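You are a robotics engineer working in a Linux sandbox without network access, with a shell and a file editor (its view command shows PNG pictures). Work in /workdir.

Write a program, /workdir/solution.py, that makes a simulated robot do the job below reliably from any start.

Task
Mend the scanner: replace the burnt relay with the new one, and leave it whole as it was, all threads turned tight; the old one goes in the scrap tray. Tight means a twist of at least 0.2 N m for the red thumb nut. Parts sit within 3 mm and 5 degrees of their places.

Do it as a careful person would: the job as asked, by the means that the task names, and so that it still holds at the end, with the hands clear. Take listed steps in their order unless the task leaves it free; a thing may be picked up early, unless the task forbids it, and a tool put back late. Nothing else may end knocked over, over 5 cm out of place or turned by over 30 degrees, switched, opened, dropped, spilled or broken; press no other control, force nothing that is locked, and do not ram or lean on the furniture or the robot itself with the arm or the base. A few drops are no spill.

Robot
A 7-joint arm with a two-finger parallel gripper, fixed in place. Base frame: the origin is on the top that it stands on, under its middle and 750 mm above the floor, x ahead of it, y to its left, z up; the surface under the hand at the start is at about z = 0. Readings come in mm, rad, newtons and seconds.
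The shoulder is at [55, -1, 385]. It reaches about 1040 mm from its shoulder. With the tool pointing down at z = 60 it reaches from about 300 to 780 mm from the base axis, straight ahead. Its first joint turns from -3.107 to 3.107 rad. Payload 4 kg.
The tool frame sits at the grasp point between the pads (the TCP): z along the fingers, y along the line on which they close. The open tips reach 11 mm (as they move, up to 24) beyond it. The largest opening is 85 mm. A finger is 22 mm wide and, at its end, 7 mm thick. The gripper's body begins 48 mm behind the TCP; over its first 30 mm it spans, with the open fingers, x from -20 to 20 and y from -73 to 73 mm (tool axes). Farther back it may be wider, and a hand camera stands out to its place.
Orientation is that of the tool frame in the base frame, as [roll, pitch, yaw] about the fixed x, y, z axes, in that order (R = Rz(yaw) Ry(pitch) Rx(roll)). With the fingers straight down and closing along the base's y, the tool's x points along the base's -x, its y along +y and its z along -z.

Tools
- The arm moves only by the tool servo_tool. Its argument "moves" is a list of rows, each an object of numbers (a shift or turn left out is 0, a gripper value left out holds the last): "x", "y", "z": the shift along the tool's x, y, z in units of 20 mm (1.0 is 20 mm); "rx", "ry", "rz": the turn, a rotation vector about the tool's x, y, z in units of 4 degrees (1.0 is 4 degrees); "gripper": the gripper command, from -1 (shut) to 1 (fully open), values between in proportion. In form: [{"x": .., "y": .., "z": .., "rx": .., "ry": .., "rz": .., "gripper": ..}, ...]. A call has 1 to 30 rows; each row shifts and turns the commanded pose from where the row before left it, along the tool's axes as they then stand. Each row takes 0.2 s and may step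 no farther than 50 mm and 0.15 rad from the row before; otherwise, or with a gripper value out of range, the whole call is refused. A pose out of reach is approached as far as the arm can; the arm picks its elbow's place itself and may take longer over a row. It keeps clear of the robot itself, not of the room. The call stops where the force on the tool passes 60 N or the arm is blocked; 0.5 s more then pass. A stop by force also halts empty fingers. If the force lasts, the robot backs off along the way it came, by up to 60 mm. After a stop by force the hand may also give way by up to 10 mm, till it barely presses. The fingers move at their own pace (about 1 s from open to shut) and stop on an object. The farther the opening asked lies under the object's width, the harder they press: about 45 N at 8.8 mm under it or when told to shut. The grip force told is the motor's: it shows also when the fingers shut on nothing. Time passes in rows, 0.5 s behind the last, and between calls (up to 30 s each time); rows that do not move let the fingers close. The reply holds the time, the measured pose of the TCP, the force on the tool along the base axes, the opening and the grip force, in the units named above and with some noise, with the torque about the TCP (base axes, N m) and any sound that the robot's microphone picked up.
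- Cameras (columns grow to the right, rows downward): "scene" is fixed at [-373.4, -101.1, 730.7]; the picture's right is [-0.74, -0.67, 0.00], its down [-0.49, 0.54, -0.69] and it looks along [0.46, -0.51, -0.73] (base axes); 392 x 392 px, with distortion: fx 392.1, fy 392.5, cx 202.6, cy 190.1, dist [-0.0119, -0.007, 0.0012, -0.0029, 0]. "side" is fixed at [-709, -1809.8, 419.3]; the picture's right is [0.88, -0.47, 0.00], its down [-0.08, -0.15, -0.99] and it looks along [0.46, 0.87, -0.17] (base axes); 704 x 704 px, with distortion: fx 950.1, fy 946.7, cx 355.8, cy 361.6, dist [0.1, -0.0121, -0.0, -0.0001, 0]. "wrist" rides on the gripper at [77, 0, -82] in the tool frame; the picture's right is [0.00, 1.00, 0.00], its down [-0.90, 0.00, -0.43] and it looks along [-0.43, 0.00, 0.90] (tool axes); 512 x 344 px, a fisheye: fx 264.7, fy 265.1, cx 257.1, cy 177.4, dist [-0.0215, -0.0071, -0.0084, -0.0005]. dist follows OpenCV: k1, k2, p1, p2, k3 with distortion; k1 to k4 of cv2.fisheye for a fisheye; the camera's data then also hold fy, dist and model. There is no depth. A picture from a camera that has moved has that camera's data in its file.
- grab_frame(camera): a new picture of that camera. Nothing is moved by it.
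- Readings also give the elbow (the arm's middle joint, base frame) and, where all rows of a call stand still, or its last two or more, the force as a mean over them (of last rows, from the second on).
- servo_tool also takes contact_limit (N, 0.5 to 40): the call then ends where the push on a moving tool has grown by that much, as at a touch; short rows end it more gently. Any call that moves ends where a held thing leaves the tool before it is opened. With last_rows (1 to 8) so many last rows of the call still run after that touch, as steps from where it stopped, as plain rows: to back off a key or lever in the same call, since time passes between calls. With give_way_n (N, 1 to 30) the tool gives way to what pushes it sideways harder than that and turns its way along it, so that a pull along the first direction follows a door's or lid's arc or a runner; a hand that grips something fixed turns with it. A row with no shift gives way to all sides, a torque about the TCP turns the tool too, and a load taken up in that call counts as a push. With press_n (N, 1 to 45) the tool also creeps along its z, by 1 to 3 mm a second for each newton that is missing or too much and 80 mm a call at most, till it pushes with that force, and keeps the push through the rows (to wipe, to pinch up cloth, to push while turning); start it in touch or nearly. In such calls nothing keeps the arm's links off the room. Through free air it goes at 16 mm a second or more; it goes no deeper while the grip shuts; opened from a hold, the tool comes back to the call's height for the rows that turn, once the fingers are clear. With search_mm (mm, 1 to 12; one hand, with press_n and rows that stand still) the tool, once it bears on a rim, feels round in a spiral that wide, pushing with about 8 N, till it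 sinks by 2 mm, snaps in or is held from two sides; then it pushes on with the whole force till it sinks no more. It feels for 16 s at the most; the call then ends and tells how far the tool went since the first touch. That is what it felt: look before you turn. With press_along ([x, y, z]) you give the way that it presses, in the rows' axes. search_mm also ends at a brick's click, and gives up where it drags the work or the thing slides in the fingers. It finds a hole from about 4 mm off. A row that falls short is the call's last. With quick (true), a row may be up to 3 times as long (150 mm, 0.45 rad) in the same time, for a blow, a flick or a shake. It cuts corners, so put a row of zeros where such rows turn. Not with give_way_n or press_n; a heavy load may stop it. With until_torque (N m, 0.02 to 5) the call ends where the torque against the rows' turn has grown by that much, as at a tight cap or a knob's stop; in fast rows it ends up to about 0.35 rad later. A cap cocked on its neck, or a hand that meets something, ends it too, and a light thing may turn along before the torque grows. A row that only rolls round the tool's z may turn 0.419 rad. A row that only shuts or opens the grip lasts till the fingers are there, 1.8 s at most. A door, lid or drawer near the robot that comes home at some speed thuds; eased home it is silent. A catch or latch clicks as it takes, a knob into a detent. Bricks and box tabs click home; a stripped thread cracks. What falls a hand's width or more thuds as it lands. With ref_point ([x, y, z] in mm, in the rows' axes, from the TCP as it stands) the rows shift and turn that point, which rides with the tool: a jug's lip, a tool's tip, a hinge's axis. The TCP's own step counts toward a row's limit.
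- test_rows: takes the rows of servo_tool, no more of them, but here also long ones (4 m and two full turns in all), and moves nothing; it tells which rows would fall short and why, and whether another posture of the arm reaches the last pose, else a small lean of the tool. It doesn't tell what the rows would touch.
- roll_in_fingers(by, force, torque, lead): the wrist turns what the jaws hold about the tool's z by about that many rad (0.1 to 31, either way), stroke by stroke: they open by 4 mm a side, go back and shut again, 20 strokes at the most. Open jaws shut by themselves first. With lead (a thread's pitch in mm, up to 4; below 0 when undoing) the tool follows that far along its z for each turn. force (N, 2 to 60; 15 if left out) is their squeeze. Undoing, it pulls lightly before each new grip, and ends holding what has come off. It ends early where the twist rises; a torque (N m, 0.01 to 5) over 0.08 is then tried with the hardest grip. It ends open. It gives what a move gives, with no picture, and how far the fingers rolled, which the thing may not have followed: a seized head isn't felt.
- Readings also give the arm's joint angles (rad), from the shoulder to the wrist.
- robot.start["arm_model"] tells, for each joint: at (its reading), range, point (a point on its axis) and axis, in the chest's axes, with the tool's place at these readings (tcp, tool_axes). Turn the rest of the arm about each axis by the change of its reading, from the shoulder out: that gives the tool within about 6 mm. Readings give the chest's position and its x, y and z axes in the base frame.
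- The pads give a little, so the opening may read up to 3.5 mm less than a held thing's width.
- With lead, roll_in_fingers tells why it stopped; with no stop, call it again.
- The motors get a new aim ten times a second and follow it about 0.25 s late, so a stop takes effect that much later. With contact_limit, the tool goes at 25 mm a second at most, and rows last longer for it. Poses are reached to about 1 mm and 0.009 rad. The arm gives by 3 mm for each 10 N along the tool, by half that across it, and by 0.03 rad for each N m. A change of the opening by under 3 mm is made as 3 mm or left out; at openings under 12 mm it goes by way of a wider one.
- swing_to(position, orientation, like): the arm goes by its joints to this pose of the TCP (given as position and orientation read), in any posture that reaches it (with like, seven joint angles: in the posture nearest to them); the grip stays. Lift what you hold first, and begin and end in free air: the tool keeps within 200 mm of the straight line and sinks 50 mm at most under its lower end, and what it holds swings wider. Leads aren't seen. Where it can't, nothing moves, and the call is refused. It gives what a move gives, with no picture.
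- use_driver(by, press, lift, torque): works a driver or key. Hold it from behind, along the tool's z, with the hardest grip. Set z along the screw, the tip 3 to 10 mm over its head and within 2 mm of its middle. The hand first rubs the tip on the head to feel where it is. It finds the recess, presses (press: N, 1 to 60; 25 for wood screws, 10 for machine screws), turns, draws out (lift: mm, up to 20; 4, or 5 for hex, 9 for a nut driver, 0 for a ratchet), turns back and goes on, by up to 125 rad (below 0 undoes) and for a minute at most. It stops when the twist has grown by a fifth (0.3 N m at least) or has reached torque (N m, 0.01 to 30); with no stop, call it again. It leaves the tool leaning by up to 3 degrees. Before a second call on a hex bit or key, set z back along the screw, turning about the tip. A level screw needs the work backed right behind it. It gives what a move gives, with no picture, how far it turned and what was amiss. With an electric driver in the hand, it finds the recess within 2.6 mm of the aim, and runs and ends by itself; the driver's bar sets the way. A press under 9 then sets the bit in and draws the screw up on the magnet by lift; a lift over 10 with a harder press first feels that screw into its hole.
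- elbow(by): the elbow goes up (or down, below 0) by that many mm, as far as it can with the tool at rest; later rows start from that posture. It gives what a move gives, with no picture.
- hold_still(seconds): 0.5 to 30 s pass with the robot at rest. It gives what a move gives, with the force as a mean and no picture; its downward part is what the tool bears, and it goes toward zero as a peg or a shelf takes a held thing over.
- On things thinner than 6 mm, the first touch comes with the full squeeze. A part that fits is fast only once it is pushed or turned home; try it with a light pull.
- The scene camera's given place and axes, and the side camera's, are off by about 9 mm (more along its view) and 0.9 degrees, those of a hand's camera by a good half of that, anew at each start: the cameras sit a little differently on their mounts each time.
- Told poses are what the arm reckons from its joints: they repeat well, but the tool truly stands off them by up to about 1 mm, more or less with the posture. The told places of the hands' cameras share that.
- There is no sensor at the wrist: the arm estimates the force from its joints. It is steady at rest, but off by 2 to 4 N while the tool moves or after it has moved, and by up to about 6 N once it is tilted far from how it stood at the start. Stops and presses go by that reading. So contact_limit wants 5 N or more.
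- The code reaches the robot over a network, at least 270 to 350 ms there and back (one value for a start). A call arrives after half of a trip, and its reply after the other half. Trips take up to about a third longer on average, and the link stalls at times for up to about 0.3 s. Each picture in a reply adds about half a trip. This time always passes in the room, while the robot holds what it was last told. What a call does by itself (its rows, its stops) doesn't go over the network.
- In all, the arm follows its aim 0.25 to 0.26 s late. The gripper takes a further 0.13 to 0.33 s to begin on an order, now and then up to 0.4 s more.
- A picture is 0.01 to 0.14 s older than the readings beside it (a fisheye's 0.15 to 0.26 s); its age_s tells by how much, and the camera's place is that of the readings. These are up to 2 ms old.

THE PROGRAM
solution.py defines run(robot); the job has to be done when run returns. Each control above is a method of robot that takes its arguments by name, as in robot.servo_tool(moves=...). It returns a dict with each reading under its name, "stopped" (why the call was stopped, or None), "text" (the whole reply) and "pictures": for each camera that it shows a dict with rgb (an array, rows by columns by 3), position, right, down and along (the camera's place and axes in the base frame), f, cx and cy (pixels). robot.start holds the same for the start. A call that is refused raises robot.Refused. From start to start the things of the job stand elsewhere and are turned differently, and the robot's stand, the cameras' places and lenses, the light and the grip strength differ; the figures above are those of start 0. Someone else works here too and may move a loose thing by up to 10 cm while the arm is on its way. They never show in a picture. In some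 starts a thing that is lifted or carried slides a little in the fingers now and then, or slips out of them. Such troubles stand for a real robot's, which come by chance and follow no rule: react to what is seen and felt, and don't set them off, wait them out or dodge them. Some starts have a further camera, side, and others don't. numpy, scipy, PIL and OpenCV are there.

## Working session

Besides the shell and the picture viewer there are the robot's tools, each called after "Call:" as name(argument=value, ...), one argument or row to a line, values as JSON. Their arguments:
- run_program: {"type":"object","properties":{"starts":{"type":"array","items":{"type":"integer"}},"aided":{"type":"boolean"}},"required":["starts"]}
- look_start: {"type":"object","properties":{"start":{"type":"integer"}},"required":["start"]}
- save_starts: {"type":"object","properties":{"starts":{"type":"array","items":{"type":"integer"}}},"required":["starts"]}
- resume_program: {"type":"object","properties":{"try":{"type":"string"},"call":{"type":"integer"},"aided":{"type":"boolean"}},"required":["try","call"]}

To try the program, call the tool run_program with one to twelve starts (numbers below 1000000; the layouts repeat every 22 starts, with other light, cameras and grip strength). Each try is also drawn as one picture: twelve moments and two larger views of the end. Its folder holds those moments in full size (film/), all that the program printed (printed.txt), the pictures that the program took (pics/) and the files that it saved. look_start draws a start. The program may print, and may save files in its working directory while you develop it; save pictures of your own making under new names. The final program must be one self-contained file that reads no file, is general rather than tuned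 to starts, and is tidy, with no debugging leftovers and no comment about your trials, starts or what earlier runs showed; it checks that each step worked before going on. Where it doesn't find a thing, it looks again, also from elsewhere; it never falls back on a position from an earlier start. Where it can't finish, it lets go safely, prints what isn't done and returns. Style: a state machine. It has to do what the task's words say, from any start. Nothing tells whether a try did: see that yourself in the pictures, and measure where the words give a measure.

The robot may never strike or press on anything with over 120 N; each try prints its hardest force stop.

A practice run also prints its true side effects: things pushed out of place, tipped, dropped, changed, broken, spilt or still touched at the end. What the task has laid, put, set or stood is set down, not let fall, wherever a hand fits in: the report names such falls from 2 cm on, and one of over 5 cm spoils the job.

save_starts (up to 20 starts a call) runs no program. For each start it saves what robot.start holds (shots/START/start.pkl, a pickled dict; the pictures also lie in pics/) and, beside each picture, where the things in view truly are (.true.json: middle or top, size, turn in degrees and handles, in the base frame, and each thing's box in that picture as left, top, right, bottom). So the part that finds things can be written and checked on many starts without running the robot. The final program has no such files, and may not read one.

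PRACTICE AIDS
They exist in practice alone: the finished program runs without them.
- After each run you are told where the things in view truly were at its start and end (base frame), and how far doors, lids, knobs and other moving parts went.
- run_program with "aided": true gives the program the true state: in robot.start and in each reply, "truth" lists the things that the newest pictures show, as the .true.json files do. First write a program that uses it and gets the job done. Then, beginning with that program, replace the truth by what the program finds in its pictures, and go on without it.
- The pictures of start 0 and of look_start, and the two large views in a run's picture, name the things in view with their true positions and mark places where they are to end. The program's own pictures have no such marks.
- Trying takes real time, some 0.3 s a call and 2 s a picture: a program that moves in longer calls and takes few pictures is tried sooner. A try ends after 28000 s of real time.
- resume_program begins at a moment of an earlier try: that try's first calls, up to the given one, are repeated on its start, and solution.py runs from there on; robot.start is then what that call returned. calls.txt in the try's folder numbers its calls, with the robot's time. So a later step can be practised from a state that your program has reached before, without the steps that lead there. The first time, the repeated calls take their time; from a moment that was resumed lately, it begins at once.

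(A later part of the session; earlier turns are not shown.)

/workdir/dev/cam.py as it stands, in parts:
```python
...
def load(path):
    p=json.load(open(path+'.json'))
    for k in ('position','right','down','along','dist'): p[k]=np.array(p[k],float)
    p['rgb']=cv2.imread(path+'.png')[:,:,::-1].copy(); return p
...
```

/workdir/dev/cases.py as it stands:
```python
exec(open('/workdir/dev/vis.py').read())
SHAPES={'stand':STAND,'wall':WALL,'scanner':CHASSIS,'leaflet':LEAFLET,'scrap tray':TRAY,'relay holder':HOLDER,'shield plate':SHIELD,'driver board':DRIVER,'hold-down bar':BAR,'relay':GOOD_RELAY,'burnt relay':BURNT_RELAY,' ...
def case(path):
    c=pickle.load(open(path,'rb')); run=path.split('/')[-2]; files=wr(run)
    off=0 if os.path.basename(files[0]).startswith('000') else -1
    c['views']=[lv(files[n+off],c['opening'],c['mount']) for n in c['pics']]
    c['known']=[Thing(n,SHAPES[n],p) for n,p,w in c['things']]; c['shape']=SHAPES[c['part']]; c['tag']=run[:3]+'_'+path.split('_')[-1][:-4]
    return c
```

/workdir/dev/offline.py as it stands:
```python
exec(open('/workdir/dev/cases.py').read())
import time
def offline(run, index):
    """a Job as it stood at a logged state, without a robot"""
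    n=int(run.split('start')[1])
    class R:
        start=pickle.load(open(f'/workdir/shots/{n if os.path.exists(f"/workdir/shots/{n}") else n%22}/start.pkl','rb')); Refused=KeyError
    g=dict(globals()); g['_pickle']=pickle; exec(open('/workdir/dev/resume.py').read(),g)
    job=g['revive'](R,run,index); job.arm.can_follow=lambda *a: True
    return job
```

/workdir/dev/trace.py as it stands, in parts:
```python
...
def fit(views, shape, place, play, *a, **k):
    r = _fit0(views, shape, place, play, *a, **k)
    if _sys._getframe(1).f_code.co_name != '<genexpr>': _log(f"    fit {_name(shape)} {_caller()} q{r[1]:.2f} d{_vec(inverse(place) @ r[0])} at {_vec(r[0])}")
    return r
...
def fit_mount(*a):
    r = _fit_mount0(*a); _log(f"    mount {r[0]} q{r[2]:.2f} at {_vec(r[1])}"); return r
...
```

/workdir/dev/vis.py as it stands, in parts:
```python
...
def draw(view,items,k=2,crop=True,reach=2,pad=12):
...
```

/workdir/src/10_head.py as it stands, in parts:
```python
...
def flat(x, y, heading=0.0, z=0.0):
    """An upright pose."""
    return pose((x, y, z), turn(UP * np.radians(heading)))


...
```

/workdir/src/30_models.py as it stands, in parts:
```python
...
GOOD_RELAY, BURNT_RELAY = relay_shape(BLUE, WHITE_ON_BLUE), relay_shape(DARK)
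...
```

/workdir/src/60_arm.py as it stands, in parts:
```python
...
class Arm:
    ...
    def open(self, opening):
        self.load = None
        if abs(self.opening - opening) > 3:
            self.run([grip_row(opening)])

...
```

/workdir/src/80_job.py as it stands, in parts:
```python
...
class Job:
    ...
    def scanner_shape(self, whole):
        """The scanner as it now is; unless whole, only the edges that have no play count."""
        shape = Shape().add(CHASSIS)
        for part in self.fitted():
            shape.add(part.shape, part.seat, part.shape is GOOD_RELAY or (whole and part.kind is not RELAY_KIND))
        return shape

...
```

```bash
cd /workdir && grep -E 'mount |pic ' runs/027_start15/log.txt | head -24 | cut -c1-120 | grep -E 'mount|pic (7|8|9|1[0-9]) '; grep -E ' mount \[' runs/020_start15/log.txt | head -2; sed -n 1,26p runs/027_start15/log.txt | grep -v pic | sed -e 's/F\[.*g[0-9.]* q3/q3/' | cut -c1-150;  cat > /tmp/d.py <<'EOF'
exec(open('/workdir/dev/offline.py').read())
fs=wr('027_start15'); off=0 if os.path.basename(fs[0]).startswith('000') else -1
mount=pickle.load(open('runs/027_start15/states.pkl','rb'))[0][2]
P=flat(278,424,12); ims=[]
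for n in (14,15,16,17):
    v=lv(fs[n+off],42,mount); p,q=fit([v],GOOD_RELAY,P,[5,5,0,0,0,5]); print(n,vec(p),q,json.load(open(fs[n+off][:-4]+'.json')).get('age_s'))
    ims.append(cv2.resize(draw(v,[(GOOD_RELAY,P)],k=4,pad=20),(400,400)))
cv2.imwrite('/tmp/a.png',np.hstack(ims))
EOF
python /tmp/d.py
```

```text
    mount [ 5.21  2.   -0.09 -0.1  -1.63  2.98] q0.82 at [259.52 297.52   0.     0.     0.   128.79]
    mount [ 2.37  1.56 -0.13 -0.19 -0.73  1.66] q0.78 at [259.56 297.49   0.     0.     0.   130.34]
    pic 7 look_from<look_closely<find op85.0
    pic 8 look_from<look_closely<find op85.0
    pic 9 look_from<look_closely<find op85.0
    pic 10 look_from<look_closely<find op85.0
    pic 11 make_sure_of<reach_for<pick_up op42.0
    pic 12 make_sure_of<reach_for<pick_up op42.0
    pic 13 measure_in_hand<set_down<leave_on_bench op28.3
    pic 14 look_from<look_closely<find op44.1
    pic 15 look_from<look_closely<find op43.8
    pic 16 look_from<look_closely<find op44.1
    pic 17 look_from<look_closely<find op43.8
    pic 18 look_from<overview<find op44.1
    pic 19 look_from<overview<find op44.1
    mount [ 1.1   1.93  0.08 -0.06 -0.22 -0.12] q0.84 at [259.8  297.42   0.     0.     0.   -47.81]
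    mount [ 1.1   1.45  0.02 -0.21 -0.22 -0.19] q0.84 at [259.82 297.44   0.     0.     0.   -47.74]
  0  [352.6 396.9 288.8] tw126 ln0.0 q3=-0.11 q6=1.08  
    locate shape find_scanner q0.60 at [279.28 289.6    0.     0.     0.   -47.44]
  12 look_from<overview<find_scanner [397.4 446.7 334.9] tw-0 ln14.9 q3=0.40 q6=0.92  
  15 look_from<overview<find_scanner [259.8 262.8 335.3] tw0 ln15.1 q3=0.37 q6=0.73  
    locate shape find_scanner q0.90 at [261.37 299.    -1.03   0.     0.   132.15]
  24 look_from<find_scanner [261.4 298.6 179.5] tw-135 ln0.1 q3=0.41 q6=0.59  
  29 look_from<find_scanner [261.  299.6 180. ] tw-45 ln0.2 q3=-0.03 q6=0.56  
  33 look_from<find_scanner [261.5 298.3 179.9] tw45 ln0.3 q3=-0.50 q6=0.60  
  34 raise_elbow<look_from<find_scanner [261.5 298.3 179.9] tw45 ln0.3 q3=-0.35 q6=0.57  out of reach, approached as far as the arm can: row 1
  38 look_from<find_scanner [261.2 299.3 179.4] tw135 ln0.2 q3=-0.79 q6=0.70  
  40 raise_elbow<look_from<find_scanner [261.1 299.5 179.5] tw135 ln0.2 q3=-0.34 q6=0.57  out of reach, approached as far as the arm can: row 1
    mount [ 5.21  2.   -0.09 -0.1  -1.63  2.98] q0.82 at [259.52 297.52   0.     0.     0.   128.79]
    mount [ 2.37  1.56 -0.13 -0.19 -0.73  1.66] q0.78 at [259.56 297.49   0.     0.     0.   130.34]
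    locate LEAFLET spot<survey q0.67 at [114.02 493.     0.     0.     0.    89.52]
    locate TRAY spot<survey q0.50 at [ 209.36  511.31    0.      0.      0.   -165.18]
    locate HOLDER spot<survey q0.62 at [ 198.07  721.1     0.      0.      0.   -104.19]
    locate GOOD_RELAY spot<survey q0.95 at [334.36 648.32   7.95 127.24  90.     0.  ]
== set_right new relay
  60 look_from<look_closely<find [267.5 609.  104.8] tw135 ln0.5 q3=-0.34 q6=1.07 eg210 
14 [279.36 424.72   0.     0.     0.    11.07] 0.9116964692855868 0.215
15 [276.21 425.87   0.     0.     0.    10.08] 0.9723269887995567 0.218
16 [275.99 423.02   0.     0.     0.    10.84] 0.9056787378115414 0.237
17 [278.9  422.34   0.     0.     0.    10.87] 0.9038218051795385 0.213
```

View /tmp/a.png

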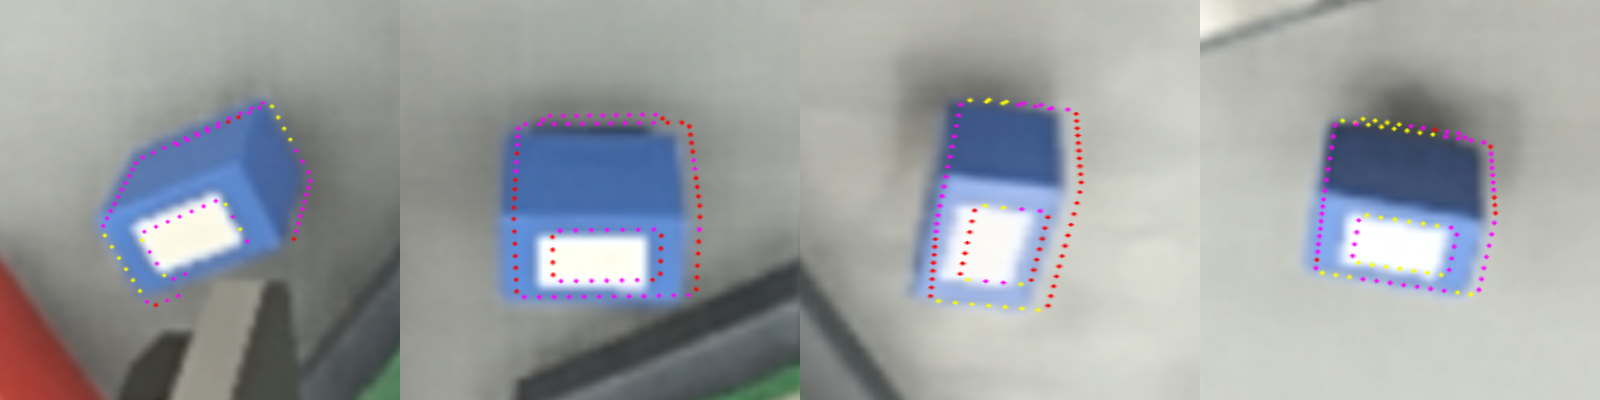

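```bash
cd /workdir && cat > /tmp/d.py <<'EOF'
exec(open('/workdir/dev/offline.py').read())
fs=wr('027_start15'); print(fs[:8])
job=offline('027_start15',0); shape=job.scanner_shape(True)
V=[lv(f,85) for f in fs[1:7]]; high,low=V[:2],V[2:]
place=flat(261.37,299,132.15); mount=np.append(1.03*high[1].told[2,:3],np.zeros(3))
def show(m,p,q): print(m,vec(p),f'{q:.2f}',[round(fit([v],shape,p,[0,0,0,0,0,1e-6])[1],2) for v in V])
m,p,q=fit_mount(low,shape,place,mount); [setattr(v,'mount',m) for v in V]; show(m,p,q)
for _ in range(4): m,p,q=fit_mount(V,shape,p,m); show(m,p,q)
m,p=mount,place
for _ in range(3): m,p,q=fit_mount(V,shape,p,m); show(m,p,q)
EOF
python /tmp/d.py; grep -H ' mount \[' runs/02[057]*/log.txt | awk 'NR%2==0' | cut -c6-130
```

```text
['/workdir/runs/027_start15/pics/000_wrist.png', '/workdir/runs/027_start15/pics/004_wrist.png', '/workdir/runs/027_start15/pics/006_wrist.png', '/workdir/runs/027_start15/pics/009_wrist.png', '/workdir/runs/027_start15/pics/011_wrist.png', '/workdir/runs/027_start15/pics/015_wrist.png', '/workdir/runs/027_start15/pics/019_wrist.png', '/workdir/runs/027_start15/pics/022_wrist.png']
[ 5.21  2.   -0.09 -0.1  -1.63  2.98] [259.52 297.52   0.     0.     0.   128.79] 0.82 [np.float64(0.42), np.float64(0.52), np.float64(0.8), np.float64(0.83), np.float64(0.82), np.float64(0.83)]
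[ 2.37  1.56 -0.13 -0.19 -0.73  1.66] [259.56 297.49   0.     0.     0.   130.34] 0.78 [np.float64(0.56), np.float64(0.88), np.float64(0.79), np.float64(0.82), np.float64(0.81), np.float64(0.83)]
[ 0.83  1.76 -0.27 -0.12 -0.19 -0.1 ] [259.62 297.42   0.     0.     0.   132.21] 0.83 [np.float64(0.83), np.float64(0.9), np.float64(0.8), np.float64(0.82), np.float64(0.82), np.float64(0.82)]
[ 0.83  1.76 -0.27 -0.12 -0.19 -0.1 ] [259.62 297.42   0.     0.     0.   132.21] 0.83 [np.float64(0.83), np.float64(0.9), np.float64(0.8), np.float64(0.82), np.float64(0.82), np.float64(0.82)]
[ 0.83  1.76 -0.27 -0.12 -0.19 -0.1 ] [259.62 297.42   0.     0.     0.   132.21] 0.83 [np.float64(0.83), np.float64(0.9), np.float64(0.8), np.float64(0.82), np.float64(0.82), np.float64(0.82)]
[ 0.83  1.76 -0.27 -0.12 -0.19 -0.1 ] [259.62 297.42   0.     0.     0.   132.21] 0.83 [np.float64(0.83), np.float64(0.9), np.float64(0.8), np.float64(0.82), np.float64(0.82), np.float64(0.82)]
[ 0.83  1.76 -0.27 -0.12 -0.19 -0.1 ] [259.62 297.42   0.     0.     0.   132.21] 0.83 [np.float64(0.83), np.float64(0.9), np.float64(0.8), np.float64(0.82), np.float64(0.82), np.float64(0.82)]
[ 0.83  1.76 -0.27 -0.12 -0.19 -0.1 ] [259.62 297.42   0.     0.     0.   132.21] 0.83 [np.float64(0.83), np.float64(0.9), np.float64(0.8), np.float64(0.82), np.float64(0.82), np.float64(0.82)]
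020_start14/log.txt:    mount [-2.78 -0.02 -1.95 -0.11 -0.2   0.16] q0.82 at [329.24 303.23   0.     0.     0.    46.52]
020_start14/log.txt:  646 mount [328.9 303.3 152.7] tw-2 ln0.5 F[1.4, 0.0, 0.4] Tz-0.07 op22.0 g50.8 q3=-0.082 
020_start14/log.txt:  759 mount [328.1 302.5 157.2] tw-1 ln0.3 F[0.9, 1.5, -0.5] Tz-0.01 op12.0 g50.7 q3=-0.141 
020_start14/log.txt:  1000 mount [389.2 367.  152.2] tw-2 ln0.4 F[-1.3, 1.1, 1.1] Tz0.09 op24.8 g50.1 q3=-0.086 
020_start15/log.txt:    mount [ 1.1   1.45  0.02 -0.21 -0.22 -0.19] q0.84 at [259.82 297.44   0.     0.     0.   -47.74]
020_start15/log.txt:  611 mount [259.4 296.1 153.8] tw76 ln0.5 F[0.6, -1.0, -0.4] Tz-0.01 op22.0 g44.7 q3=-0.204 
020_start15/log.txt:  731 mount [260.5 296.4 156.4] tw76 ln0.4 F[2.2, -1.0, -0.1] Tz0.06 op11.9 g44.4 q3=-0.346 
020_start15/log.txt:  973 mount [320.3 231.7 154.3] tw1 ln0.4 F[1.5, 0.6, -0.2] Tz0.05 op25.9 g44.9 q3=0.127 
020_start16/log.txt:    mount [ 2.34 -3.71  4.87  0.12 -0.05  0.1 ] q0.85 at [152.28 361.56   0.     0.     0.    93.02]
020_start16/log.txt:  564 mount [152.6 361.  152.3] tw17 ln0.1 F[-1.4, -0.4, 0.7] Tz0.17 op22.1 g40.2 q3=-0.321 
020_start16/log.txt:  695 mount [151.6 361.2 156.4] tw17 ln0.3 F[-1.1, -1.3, -0.5] Tz0.13 op12.0 g41.3 q3=-0.38 
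020_start16/log.txt:  909 mount [147.4 449.  152.2] tw14 ln0.1 F[-1.9, -0.9, 0.2] Tz0.31 op26.0 g40.8 q3=-0.07 
020_start17/log.txt:    mount [-1.3   2.43 -2.92 -0.56  0.62  0.5 ] q0.84 at [  31.32 -378.42    0.      0.      0.   -103.71
020_start17/log.txt:  610 mount [  31.5 -377.1  153.4] tw-10 ln0.7 F[-0.3, -0.6, 2.2] Tz0.02 op22.0 g46.9 q3=0.133 
020_start17/log.txt:  683 mount [  24.5 -377.6  160. ] tw-9 ln0.5 F[0.1, 0.2, 0.4] Tz0.05 op22.0 g47.1 q3=0.222 
020_start17/log.txt:  786 mount [  31.7 -377.6  156.4] tw-9 ln0.1 F[0.4, -0.2, 0.8] Tz0.09 op12.0 g46.8 q3=0.291 
020_start17/log.txt:  1018 mount [  10.5 -463.4  153.3] tw-7 ln0.4 F[1.6, -0.3, 2.1] Tz0.12 op26.4 g46.7 q3=0.056 
020_start17/log.txt:  1097 mount [  11.1 -463.   152.7] tw-8 ln0.2 F[0.8, -0.3, 2.6] Tz0.12 op25.3 g47.0 q3=0.112 
020_start18/log.txt:    mount [ 0.15  0.64 -3.55 -0.27 -0.16  0.02] q0.88 at [322.22 273.55   0.     0.     0.    35.09]
020_start18/log.txt:  672 mount [322.  272.5 151.9] tw-12 ln0.3 F[-3.5, 1.1, -1.5] Tz0.11 op22.1 g50.9 q3=-0.14 
020_start18/log.txt:  789 mount [321.6 272.1 156.4] tw-11 ln0.4 F[-3.5, 1.1, -2.7] Tz0.11 op12.2 g51.0 q3=-0.115 
020_start18/log.txt:  914 mount [250.1 223.3 152.5] tw-15 ln0.6 F[-3.3, -0.1, -0.7] Tz0.15 op24.3 g51.0 q3=-0.059 
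020_start19/log.txt:    mount [ 1.68  1.82 -4.28  0.42  0.91 -0.83] q0.79 at [ 411.11 -110.88    0.      0.      0.    172.74
020_start19/log.txt:  507 mount [ 427.4 -113.5  101.1] tw9 ln0.2 F[-0.4, 0.7, 0.4] Tz-0.08 op27.9 g53.2 q3=-0.344 
020_start19/log.txt:  607 mount [ 411.3 -111.3  155.3] tw9 ln0.3 F[-0.4, -0.3, 0.4] Tz-0.04 op22.0 g52.9 q3=-0.48 
020_start19/log.txt:  702 mount [ 498.9 -122.5  152.9] tw7 ln0.1 F[-0.9, 0.4, 1.4] Tz-0.17 op24.9 g52.4 q3=-0.487 
020_start20/log.txt:    mount [1.62 2.57 0.63 0.59 0.7  0.67] q0.87 at [ 432.22  -17.28    0.      0.      0.   -150.41]
020_start20/log.txt:  553 mount [447.2  -8.8 102.5] tw31 ln0.2 F[-0.1, 1.1, 1.4] Tz0.0 op28.2 g44.4 q3=-0.44 
020_start20/log.txt:  674 mount [432.5 -16.9 156. ] tw32 ln0.4 F[0.6, 1.2, 1.0] Tz0.09 op22.1 g44.9 q3=-0.129 
020_start20/log.txt:  770 mount [508.3  26.3 153.1] tw-4 ln0.2 F[-1.0, 1.3, 0.9] Tz0.22 op25.3 g44.7 q3=-0.037 
020_start21/log.txt:    mount [-3.2  -0.15  3.34 -0.39  0.16 -0.68] q0.83 at [450.67  57.1    0.     0.     0.    21.44]
020_start21/log.txt:  584 mount [467.   62.5 101.8] tw12 ln0.2 F[1.6, 0.2, 1.1] Tz0.02 op28.0 g53.6 q3=-0.075 
020_start21/log.txt:  698 mount [450.4  56.7 154.8] tw13 ln0.3 F[0.8, -0.6, 0.8] Tz0.02 op22.0 g53.7 q3=-0.073 
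020_start21/log.txt:  814 mount [368.7  24.7 153.5] tw-13 ln0.3 F[1.8, -0.9, 0.3] Tz0.1 op26.5 g53.4 q3=0.026 
020_start22/log.txt:    mount [-3.93  3.32  5.06 -0.51  1.22 -3.11] q0.83 at [   8.42 -340.42    0.      0.      0.     37.16
020_start22/log.txt:  545 mount [  -6.1 -349.8  102.5] tw-46 ln0.4 F[-1.9, -1.0, -1.0] Tz0.01 op28.1 g42.7 q3=0.07 
020_start22/log.txt:  655 mount [   8.2 -340.5  155.1] tw-47 ln0.3 F[-1.0, 0.0, 0.1] Tz0.16 op22.1 g43.1 q3=0.002 
020_start22/log.txt:  758 mount [ -64.2 -389.6  153.1] tw-9 ln0.6 F[-0.8, 0.7, 0.7] Tz0.13 op26.5 g43.3 q3=-0.058 
020_start24/log.txt:    mount [ 2.88  1.25 -3.16 -0.6  -0.43  0.73] q0.83 at [395.72 294.24   0.     0.     0.    32.37]
020_start24/log.txt:  528 mount [410.8 303.8 103.1] tw-7 ln0.7 F[0.7, 0.1, 0.2] Tz0.06 op28.0 g51.3 q3=-0.014 
020_start24/log.txt:  644 mount [395.1 293.  154.4] tw-7 ln0.0 F[1.9, 0.5, 0.0] Tz0.1 op22.1 g50.8 q3=0.024 
020_start24/log.txt:  754 mount [322.  245.6 153.5] tw-10 ln0.6 F[0.1, 0.1, 1.7] Tz0.02 op24.8 g50.7 q3=0.031 
020_start33/log.txt:    mount [ 2.05  4.3  -4.45 -0.46 -0.21  0.18] q0.85 at [ 488.93  166.88    0.      0.      0.   -118.68
020_start33/log.txt:  607 mount [497.3 182.7 101.7] tw38 ln0.3 F[2.0, 1.0, 0.4] Tz0.12 op28.2 g47.6 q3=-0.29 
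020_start33/log.txt:  768 mount [489.3 167.7 154.6] tw40 ln0.2 F[0.8, 2.0, 0.4] Tz0.09 op22.1 g48.0 q3=-0.19 
020_start33/log.txt:  877 mount [530.8 244.  151.8] tw4 ln0.1 F[1.0, 1.7, 0.9] Tz-0.02 op25.0 g48.6 q3=-0.134 
020_start34/log.txt:    mount [ 3.22  2.9   8.54 -0.15  0.21 -0.04] q0.86 at [417.11 147.16   0.     0.     0.    71.67]
020_start34/log.txt:  572 mount [422.7 164.2 101.9] tw48 ln0.4 F[0.9, -2.1, 2.6] Tz0.11 op28.1 g42.2 q3=-0.532 
020_start34/log.txt:  695 mount [417.7 148.1 152.4] tw50 ln0.4 F[0.9, 1.8, 1.8] Tz0.08 op22.1 g41.6 q3=-0.197 
025_start17/log.txt:    mount [-8.21  2.87 -2.65 -0.51  2.95 -4.54] q0.85 at [  30.76 -378.67    0.      0.      0.     81.85
025_start17/log.txt:  1096 mount [  27.5 -394.8  102. ] tw-9 ln0.5 F[0.5, -0.5, 1.7] Tz0.06 op27.9 g46.9 q3=-0.18 hardest pre
025_start17/log.txt:  1209 mount [  31.3 -377.2  155.8] tw-9 ln0.3 F[1.0, -0.4, 0.4] Tz-0.02 op22.0 g46.7 q3=-0.192 hardest p
025_start17/log.txt:  1310 mount [   9.5 -463.9  152.6] tw-8 ln0.7 F[1.1, -0.7, 1.7] Tz-0.01 op26.4 g46.8 q3=-0.166 hardest p
025_start2/log.txt:    mount [ 2.19  3.86 -2.64 -0.51 -0.45  0.1 ] q0.85 at [ 394.19  294.57    0.      0.      0.   -146.55]
025_start2/log.txt:  616 mount [406.7 304.2 102. ] tw-7 ln0.6 F[-0.7, 0.4, 0.4] Tz0.04 op28.1 g48.1 q3=-0.126 
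025_start2/log.txt:  876 mount [393.2 293.6 155.2] tw-7 ln0.5 F[-0.9, 0.0, 0.2] Tz0.0 op22.0 g48.0 q3=-0.07 
025_start2/log.txt:  1003 mount [466.8 343.4 152.9] tw-6 ln0.1 F[-0.3, 0.8, -0.3] Tz-0.07 op24.9 g47.7 q3=-0.108 
025_start34/log.txt:    mount [ 6.03  3.32  8.67 -0.09 -0.77  1.95] q0.85 at [416.9  147.16   0.     0.     0.    69.48]
025_start34/log.txt:  940 mount [422.7 163.1 101.3] tw48 ln0.5 F[1.7, -0.5, 3.4] Tz0.17 op28.1 g42.0 q3=-0.48 
025_start34/log.txt:  1038 mount [417.  146.4 153.4] tw49 ln0.2 F[-0.3, -0.4, 0.1] Tz0.24 op22.1 g41.5 q3=-0.623 
025_start34/log.txt:  1142 mount [417.  147.4 156.1] tw50 ln0.4 F[1.0, -0.8, 0.3] Tz0.07 op12.0 g41.9 q3=-0.63 
025_start34/log.txt:  1350 mount [445.1 231.  153.1] tw11 ln0.3 F[1.2, -1.3, 0.8] Tz0.15 op26.5 g41.5 q3=-0.269 
027_start10/log.txt:    mount [ 4.3  -0.05  1.01 -0.49 -0.41 -0.05] q0.85 at [340.11  82.28   0.     0.     0.    69.42]
027_start10/log.txt:  756 mount [340.9  82.6 153.6] tw53 ln0.1 F[-0.1, -0.8, -0.9] Tz-0.11 op22.0 g46.2 q3=-0.23 q6=0.35 eg27
027_start10/log.txt:  873 mount [339.3  81.7 156.3] tw53 ln0.2 F[0.1, 0.7, -0.7] Tz-0.19 op12.1 g45.6 q3=-0.28 q6=0.36 eg279 
027_start10/log.txt:  1088 mount [370.9 162.9 153.8] tw12 ln0.2 F[-0.8, -1.0, -0.3] Tz0.09 op26.8 g45.8 q3=-0.16 q6=0.46 eg27
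027_start12/log.txt:    mount [ 1.08 -1.51  3.86  0.26 -0.35 -0.08] q0.85 at [ 417.26  147.37    0.      0.      0.   -108.33
027_start12/log.txt:  694 mount [417.7 147.3 153.5] tw49 ln0.3 F[1.5, -1.4, 0.7] Tz0.18 op21.9 g41.6 q3=-0.30 q6=0.54 eg287 
027_start12/log.txt:  803 mount [418.3 146.  156.6] tw50 ln0.1 F[1.2, 0.0, -0.2] Tz0.09 op12.0 g42.0 q3=-0.34 q6=0.56 eg291 
027_start12/log.txt:  1047 mount [390.2  64.1 154.2] tw1 ln0.3 F[2.2, -0.9, 2.3] Tz0.13 op26.1 g42.1 q3=0.04 q6=0.42 eg307 
027_start15/log.txt:    mount [ 2.37  1.56 -0.13 -0.19 -0.73  1.66] q0.78 at [259.56 297.49   0.     0.     0.   130.34]
027_start17/log.txt:    mount [-1.    2.52 -3.02 -0.59  0.58  0.52] q0.86 at [  31.3  -378.1     0.      0.      0.   -103.72
027_start17/log.txt:  775 mount [  31.1 -377.3  152.8] tw-9 ln0.0 F[1.2, -0.7, 0.8] Tz0.06 op22.0 g46.6 q3=0.15 q6=0.51 eg270
027_start17/log.txt:  944 mount [  31.6 -377.1  156.4] tw-9 ln0.2 F[0.6, -1.4, 1.4] Tz0.06 op12.0 g46.1 q3=0.31 q6=0.54 eg272
027_start17/log.txt:  1156 mount [   9.4 -463.7  153.9] tw-8 ln0.4 F[1.4, -0.4, 2.4] Tz0.12 op24.9 g46.8 q3=0.26 q6=0.70 eg26
027_start21/log.txt:    mount [-2.98 -0.46  3.41 -0.49  0.08 -0.32] q0.84 at [ 450.66   56.96    0.      0.      0.   -158.93
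027_start21/log.txt:  764 mount [450.6  57.6 153. ] tw13 ln0.1 F[1.1, -0.3, 0.5] Tz-0.07 op22.0 g53.8 q3=-0.17 q6=0.54 eg273 
027_start21/log.txt:  875 mount [451.   57.4 156.8] tw13 ln0.2 F[2.1, -0.5, 0.4] Tz0.07 op12.0 g53.9 q3=-0.19 q6=0.56 eg274 
027_start21/log.txt:  1146 mount [368.6  24.6 152.5] tw-14 ln0.3 F[2.6, -0.5, 1.5] Tz0.05 op26.8 g53.9 q3=0.07 q6=0.36 eg287 
027_start9/log.txt:    mount [-2.99 -2.04 15.14  0.36 -0.29  0.3 ] q0.81 at [279.75 368.28   0.     0.     0.    -9.84]
027_start9/log.txt:  661 mount [279.7 368.8 153.9] tw-69 ln0.1 F[-0.1, 0.4, -4.2] Tz-0.01 op22.0 g44.0 q3=0.44 q6=0.66 eg262 
027_start9/log.txt:  794 mount [279.8 367.9 155.5] tw-69 ln0.8 F[-0.1, 0.6, -3.3] Tz-0.07 op12.1 g43.5 q3=0.21 q6=0.61 eg266 
027_start9/log.txt:  1043 mount [366.7 352.  152. ] tw1 ln0.6 F[-1.1, 1.0, -1.7] Tz0.04 op24.8 g43.6 q3=-0.01 q6=0.66 eg308 
```

```bash
cd /workdir && ls && wc -l src/*.py && cat src/10_head.py src/20_shapes.py src/30_models.py
```

```text
__pycache__
build.sh
dev
pics
runs
shots
solution.py
src
src_020
start0
   99 src/10_head.py
  119 src/20_shapes.py
  166 src/30_models.py
  154 src/40_view.py
  176 src/50_find.py
  354 src/60_arm.py
  123 src/70_plan.py
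  699 src/80_job.py
 1890 total
"""Replace the burnt relay of the scanner and close the scanner again.

Lengths are in mm, forces in N, headings and leans in degrees.  A pose is a
4 x 4 matrix in the base frame unless its name says otherwise.
"""
import collections
import copy
import functools
import itertools

import cv2
import numpy as np
from scipy.spatial.transform import Rotation


# ---------------------------------------------------------------- geometry

ALONG, ACROSS, UP = np.eye(3)
ARM_AXIS = np.array([60.0, 0.0, 0.0])


def pose(position=(0, 0, 0), axes=np.eye(3)):
    matrix = np.eye(4)
    matrix[:3, :3], matrix[:3, 3] = axes, position
    return matrix


def turn(vector):
    return Rotation.from_rotvec(vector).as_matrix()


def turn_vector(axes):
    return Rotation.from_matrix(axes).as_rotvec()


def flat(x, y, heading=0.0, z=0.0):
    """An upright pose."""
    return pose((x, y, z), turn(UP * np.radians(heading)))


def down(heading, lean=0.0):
    """Tool axes with the camera side toward heading; a lean swings the fingers that way too."""
    return turn(UP * np.radians(heading)) @ np.diag([1.0, -1.0, -1.0]) @ turn([0, np.radians(lean), 0])


def shifted(matrix, shift):
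    return pose(matrix[:3, 3] + shift, matrix[:3, :3])


def at_height(matrix, z):
    return shifted(matrix, UP * (z - matrix[2, 3]))


def apply(matrix, points):
    return np.asarray(points, float) @ matrix[:3, :3].T + matrix[:3, 3]


def inverse(matrix):
    return pose(-matrix[:3, 3] @ matrix[:3, :3], matrix[:3, :3].T)


def unit(heading):
    return np.array([np.cos(np.radians(heading)), np.sin(np.radians(heading)), 0.0])


def bearing(vector):
    return np.degrees(np.arctan2(vector[1], vector[0]))


def wrap(angle, period=360.0):
    return (angle + period / 2) % period - period / 2


def azimuth(point):
    return bearing(point[:2] - ARM_AXIS[:2])


def radius(point):
    return np.hypot(point[..., 0] - ARM_AXIS[0], point[..., 1] - ARM_AXIS[1])


def apart(a, b):
    """Level distance between two poses."""
    return np.linalg.norm(a[:2, 3] - b[:2, 3])


def facing_like(place, before):
    """Of a pose and its half turn, the one that is turned less from an earlier pose."""
    return place @ flat(0, 0, 180) if before is not None and place[:3, 0] @ before[:3, 0] < 0 else place


def angle_between(a, b):
    return np.degrees(np.arccos(np.clip(a @ b, -1, 1)))


def finger_reach(opening):
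    """How far the finger tips stand beyond the TCP."""
    return np.sqrt(57.15 ** 2 - (opening / 2 - 5.3) ** 2) - 33.15


# ---------------------------------------------------------------- shapes

# A tone is a mix of red, green and blue that is higher inside a shape than around it.
RED = np.array([1.0, -0.5, -0.5])
GREEN = np.array([-0.8, 1.3, -0.5])
BLUE = np.array([-0.8, -0.2, 1.0])
ORANGE = np.array([1.0, -0.3, -0.7])
LIGHT = np.array([0.33, 0.34, 0.33])
CREAM = np.array([1.0, 0.3, -1.0])
WHITE_ON_BLUE = np.array([0.8, 0.2, 0.0])
WHITE_ON_ORANGE = np.array([0.0, 0.2, 0.8])
DARK = -LIGHT


def rectangle(length, width, x=0.0, y=0.0):
    return np.array([[1, 1], [-1, 1], [-1, -1], [1, -1]]) * [length / 2, width / 2] + [x, y]


def circle(diameter, x=0.0, y=0.0, sides=24):
    angles = np.arange(sides) * 2 * np.pi / sides
    return np.stack([np.cos(angles), np.sin(angles)], 1) * diameter / 2 + [x, y]


class Shape:
    """Convex blocks and flat marks, kept as points on their edges and as planes that hide."""

    def __init__(self, spacing=4.0):
        self.spacing = spacing
        self.edges = np.zeros((0, 6, 3))    # point, tangent, outward, two face normals, tone
        self.solids = []
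        self.corners = np.zeros((0, 3))

    def _edge(self, start, end, outward, first, second, tone):
        length = np.linalg.norm(end - start)
        count = max(1, int(length / self.spacing + 0.37))
        rows = np.tile([start, (end - start) / length, outward, first, second, tone], (count, 1, 1))
        rows[:, 0] += np.outer((np.arange(count) + 0.5) / count, end - start)
        self.edges = np.concatenate([self.edges, rows])

    @staticmethod
    def _sides(outline, z):
        points = np.column_stack([outline, np.full(len(outline), z)])
        following = np.roll(points, -1, 0)
        normals = np.cross(following - points, UP)
        return points, following, normals / np.linalg.norm(normals, axis=1, keepdims=True)

    def mark(self, outline, z, tone, facing=1):
        for start, end, normal in zip(*self._sides(outline, z)):
            self._edge(start, end, normal, UP * facing, np.zeros(3), tone)
        return self

    def block(self, outline, low, high, tone=None):
        points, following, normals = self._sides(outline, low)
        rise = UP * (high - low)
        offsets = np.append((points * normals).sum(1), [high, -low])
        self.solids.append((np.vstack([normals, UP, -UP]), offsets))
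        self.corners = np.vstack([self.corners, points, points + rise])
        if tone is not None:
            for start, end, normal, before in zip(points, following, normals, np.roll(normals, 1, 0)):
                self._edge(start, end, normal - UP, normal, -UP, tone)
                self._edge(start + rise, end + rise, normal + UP, normal, UP, tone)
                self._edge(start, start + rise, normal + before, normal, before, tone)
        return self

    def add(self, other, place=np.eye(4), edges=True):
        """Take in another shape; without its edges it only hides."""
        if edges:
            rows = other.edges.copy()
            rows[:, :5] = rows[:, :5] @ place[:3, :3].T
            rows[:, 0] += place[:3, 3]
            self.edges = np.concatenate([self.edges, rows])
        for normals, offsets in other.solids:
            normals = normals @ place[:3, :3].T
            self.solids.append((normals, offsets + normals @ place[:3, 3]))
        self.corners = np.vstack([self.corners, apply(place, other.corners)])
        return self

    def middle(self):
        return (self.corners.min(0) + self.corners.max(0)) / 2

    def balls(self):
        """Points on the shape, as balls without size."""
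        return np.pad(np.vstack([self.corners, self.edges[::3, 0]]), ((0, 0), (0, 1)))

    def hides(self, eye, points, skin=0.15):
        """Which points lie behind a block, seen from the eye."""
        hidden, rays = np.zeros(len(points), bool), (points - eye).T
        for normals, offsets in self.solids:
            speed = normals @ rays
            speed[np.abs(speed) < 1e-9] = 1e-9
            crossing = (offsets - skin - normals @ eye)[:, None] / speed
            enter = np.where(speed < 0, crossing, 0).max(0)
            leave = np.where(speed > 0, crossing, 1).min(0)
            hidden |= np.maximum(enter, 0) < np.minimum(leave, 1)
        return hidden

    def outline(self, eye):
        """The edge points that show as a border of the shape, seen from the eye."""
        sight = eye - self.edges[:, 0]
        sight /= np.linalg.norm(sight, axis=1, keepdims=True)
        first, second = (self.edges[:, 3] * sight).sum(1), (self.edges[:, 4] * sight).sum(1)
        is_mark = ~self.edges[:, 4].any(1)
        rows = self.edges[np.where(is_mark, first > 0.2, first * second < 0)]
        return rows[~self.hides(eye, rows[:, 0] + 0.3 * rows[:, 2])]


def hand_shape(opening):
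    """The fingers and their links, in the tool frame."""
    shape, half, tip = Shape(), opening / 2, finger_reach(opening)
    for side in (-1, 1):
        shape.block(rectangle(25, 10, 0, side * (half + 4.5)), tip - 40, tip + 1)
        shape.block(rectangle(31, 32, 0, side * (half + 15)), tip - 62, tip - 36)
        shape.block(rectangle(42, 68, 0, side * 43), -100, tip - 52)
    return shape.block(rectangle(48, 60), -120, -52)


# ---------------------------------------------------------------- the things

POSTS = (-88.0, 88.0)
POST_TOP = 107.0
SOCKETS = (-54.0, -18.0, 18.0, 54.0)
SOCKET_FLOOR, SOCKET_RIM = 23.5, 31.0
NUT_SEAT = 95.0


def chassis_shape():
    shape = Shape().block(rectangle(236, 126), 0, 14.4).block(rectangle(220, 110), 14.4, 22.6)
    shape.mark(rectangle(220, 110), 22.6, GREEN)
    for x in POSTS:
        shape.block(circle(13, x, sides=6), 22.6, 55).block(circle(6, x, sides=6), 55, POST_TOP)
    for x in SOCKETS:
        shape.block(rectangle(17, 27, x), 22.6, SOCKET_RIM - 0.5)
    return shape


def relay_shape(tone, label=None):
    shape = Shape(2.3).block(rectangle(15.9, 27.8), 7.1, 31, tone).block(rectangle(10, 20), 0, 7, DARK)
    shape.middle = 19 * UP
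    return shape if label is None else shape.mark(rectangle(9.5, 16.4), 31.1, label)


def bar_shape():
    shape = Shape().block(rectangle(200, 22), 0, 10, ORANGE)
    for x in POSTS:
        shape.block(circle(15.3, x, sides=16), 10, 16.4, WHITE_ON_ORANGE)
    return shape


def driver_shape():
    shape = Shape().block(rectangle(200, 54), 0, 1.7, GREEN).block(rectangle(40, 21.6), 1.7, 17, -GREEN)
    for x in POSTS:
        shape.block(circle(15.2, x, sides=16), 1.7, 20.3, LIGHT)
    for x in (-60, -38, 38, 60):
        shape.block(rectangle(7.5, 19.8, x), 1.7, 5.4, -GREEN)
    return shape


def shield_shape():
    outline = rectangle(200, 56)
    shape = Shape().block(outline, 0, 4).mark(outline, 4, LIGHT).mark(outline, 0, LIGHT, facing=-1)
    for x in (-66, -58, -50, -42, 42, 50, 58, 66):
        shape.mark(rectangle(2.8, 35.7, x), 4.6, DARK)
    return shape.block(rectangle(49, 11.5), 4, 19.5, DARK)


def tray_shape():
    shape = Shape().block(rectangle(110, 100), 0, 4)
    for side in (-1, 1):
        shape.block(rectangle(4, 100, side * 53), 4, 29.8).block(rectangle(110, 4, 0, side * 48), 4, 29.8)
    shape.edges = Shape().block(rectangle(110, 100), 10, 29.8, RED).edges
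    return shape


def leaflet_shape():
    """The sloping card; the origin is the middle of its foot and it rises toward +y."""
    card = Shape(30).block(rectangle(420, 306, 0, 153), -6, 0).mark(rectangle(420, 306, 0, 153), 0, CREAM)
    shape = Shape().add(card, pose((0, 0, 5.6), turn([np.radians(60), 0, 0])))
    for back, height in ((45, 60), (90, 140), (135, 220)):
        shape.block(rectangle(420, 200 - back, 0, 100 + back / 2), 0, height)
    return shape


CHASSIS, BAR, DRIVER, SHIELD, LEAFLET = chassis_shape(), bar_shape(), driver_shape(), shield_shape(), leaflet_shape()
GOOD_RELAY, BURNT_RELAY = relay_shape(BLUE, WHITE_ON_BLUE), relay_shape(DARK)
NUT = Shape().block(circle(12, sides=8), 0, 5.7).block(circle(26.1), 5.7, 16.6, RED)
NUT.mark(circle(6.5, sides=10), 16.6, -RED)
TRAY = tray_shape()
HOLDER = Shape().block(rectangle(60, 60), 0, 6.5, DARK).block(rectangle(20, 30), 6.5, 15.7)
HOLDER.mark(rectangle(11, 21), 15.7, DARK)
STAND = Shape().block(rectangle(230, 357, 15, 43.5), 0, 104).block(circle(64, -50, 168, 8), 0, 1200)
STAND.block(circle(120, 60, 0, 8), 0, 450)
WALL = Shape().block(rectangle(3000, 100, 0, 290), 0, 1200)


def resting(shape, roll, pitch=0.0):
    """A shape's pose on the bench after a turn about x and then y, with its middle over the origin."""
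    axes = Rotation.from_euler('xy', [roll, pitch], degrees=True).as_matrix()
    shift = -axes @ shape.middle
    return pose((*shift[:2], -(shape.corners @ axes[2]).min()), axes)


def tumbles(shape):
    """All the ways in which a fallen part may be tilted."""
    pitches = np.arange(-45, 46, 7.5) if np.ptp(shape.corners) > 100 else np.arange(-67.5, 91, 22.5)
    return [resting(shape, roll, pitch) for roll in np.arange(0, 181, 22.5) for pitch in pitches]


def ladder(shape, *rungs):
    return [[resting(shape, *np.atleast_1d(angles)) for angles in rung] for rung in rungs]


# A hold is a pair of faces to pinch: its middle, its axis and width, and how far the finger tips pass the middle.
Hold = collections.namedtuple('Hold', 'middle axis width depth')

# A kind of part: the TCP's height and the width when it is taken upright, the turns that leave it the same,
# its other holds, and its ladder.  Each rung of the ladder is a way of resting on the bench, upright first,
# followed by the tilts from which the part falls into that rest.
Kind = collections.namedtuple('Kind', 'height width spins holds ladder')


def plate_holds(width, thickness):
    holds = [Hold((x, 0, thickness / 2), ACROSS, width, thickness / 2 + 5) for x in (0, -30, 30)]
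    return holds + [Hold((0, side * (width / 2 - 8), thickness / 2), UP, thickness, 5) for side in (-1, 1)]


RELAY_KIND = Kind(36.0, 27.7, (0, 180),
                  [Hold((0, 0, 19), ACROSS, 27.8, 10), Hold((0, 0, 19), ALONG, 15.9, 10), Hold((0, 0, 15.5), UP, 31, 10)],
                  ladder(GOOD_RELAY, [0], [(0, 90)], [90], [180]))
NUT_KIND = Kind(26.0, 26.0, range(0, 360, 30),
                [Hold((0, 0, 11), unit(spin), 26, 7) for spin in range(0, 180, 30)] + [Hold((0, 0, 8.3), UP, 16.6, 4)],
                ladder(NUT, [0], [39, 55], [90], [180]))
BAR_KIND = Kind(25.7, 22.0, (0, 180),
                [Hold((x, 0, 5), axis, width, depth) for x in (0, -30, 30, -60, 60)
                 for axis, width, depth in ((ACROSS, 22, 3), (UP, 10, 0))],
                ladder(BAR, [0, 30, 45], [90, 120, 135], [180]))
DRIVER_KIND = Kind(28.0, 21.6, (0, 180), [Hold((0, 0, 10), ACROSS, 21.6, 5)] + plate_holds(54, 1.7),
                   ladder(DRIVER, [0, 30, 45], [136], [180]))
SHIELD_KIND = Kind(29.5, 11.5, (0, 180), [Hold((0, 0, 12), ACROSS, 11.5, 5)] + plate_holds(56, 4),
                   ladder(SHIELD, [0, 30, 45], [145], [180]))

UPRIGHT = [np.eye(4)]
FITTED, LOOSE, HELD, SCRAPPED, LOST = 'fitted', 'loose', 'held', 'scrapped', 'lost'


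class Thing:
    """Something on the bench; its place is None while it is not known."""

    def __init__(self, name, shape, place=None):
        self.name, self.shape, self.place = name, shape, place
        self.rests, self.where, self.askew = UPRIGHT, LOOSE, False

    @property
    def middle(self):
        return apply(self.place, self.shape.middle)

    @property
    def top(self):
        return apply(self.place, self.shape.corners)[:, 2].max()

    @property
    def bottom(self):
        return apply(self.place, self.shape.corners)[:, 2].min()


class Part(Thing):
    """A part of the scanner with its seat there; it is askew until it is known to be upright and in reach."""

    def __init__(self, name, shape, kind, seat):
        super().__init__(name, shape)
        self.kind, self.height, self.width = kind, kind.height, kind.width
        self.rests = [rung[0] for rung in kind.ladder]
        self.seat, self.in_hand = seat, None
        self.where, self.askew = (LOOSE, True) if seat is None else (FITTED, False)


def solids_of(things):
    shape = Shape()
    for thing in things:
        shape.add(thing.shape, thing.place, edges=False)
    return shape
```

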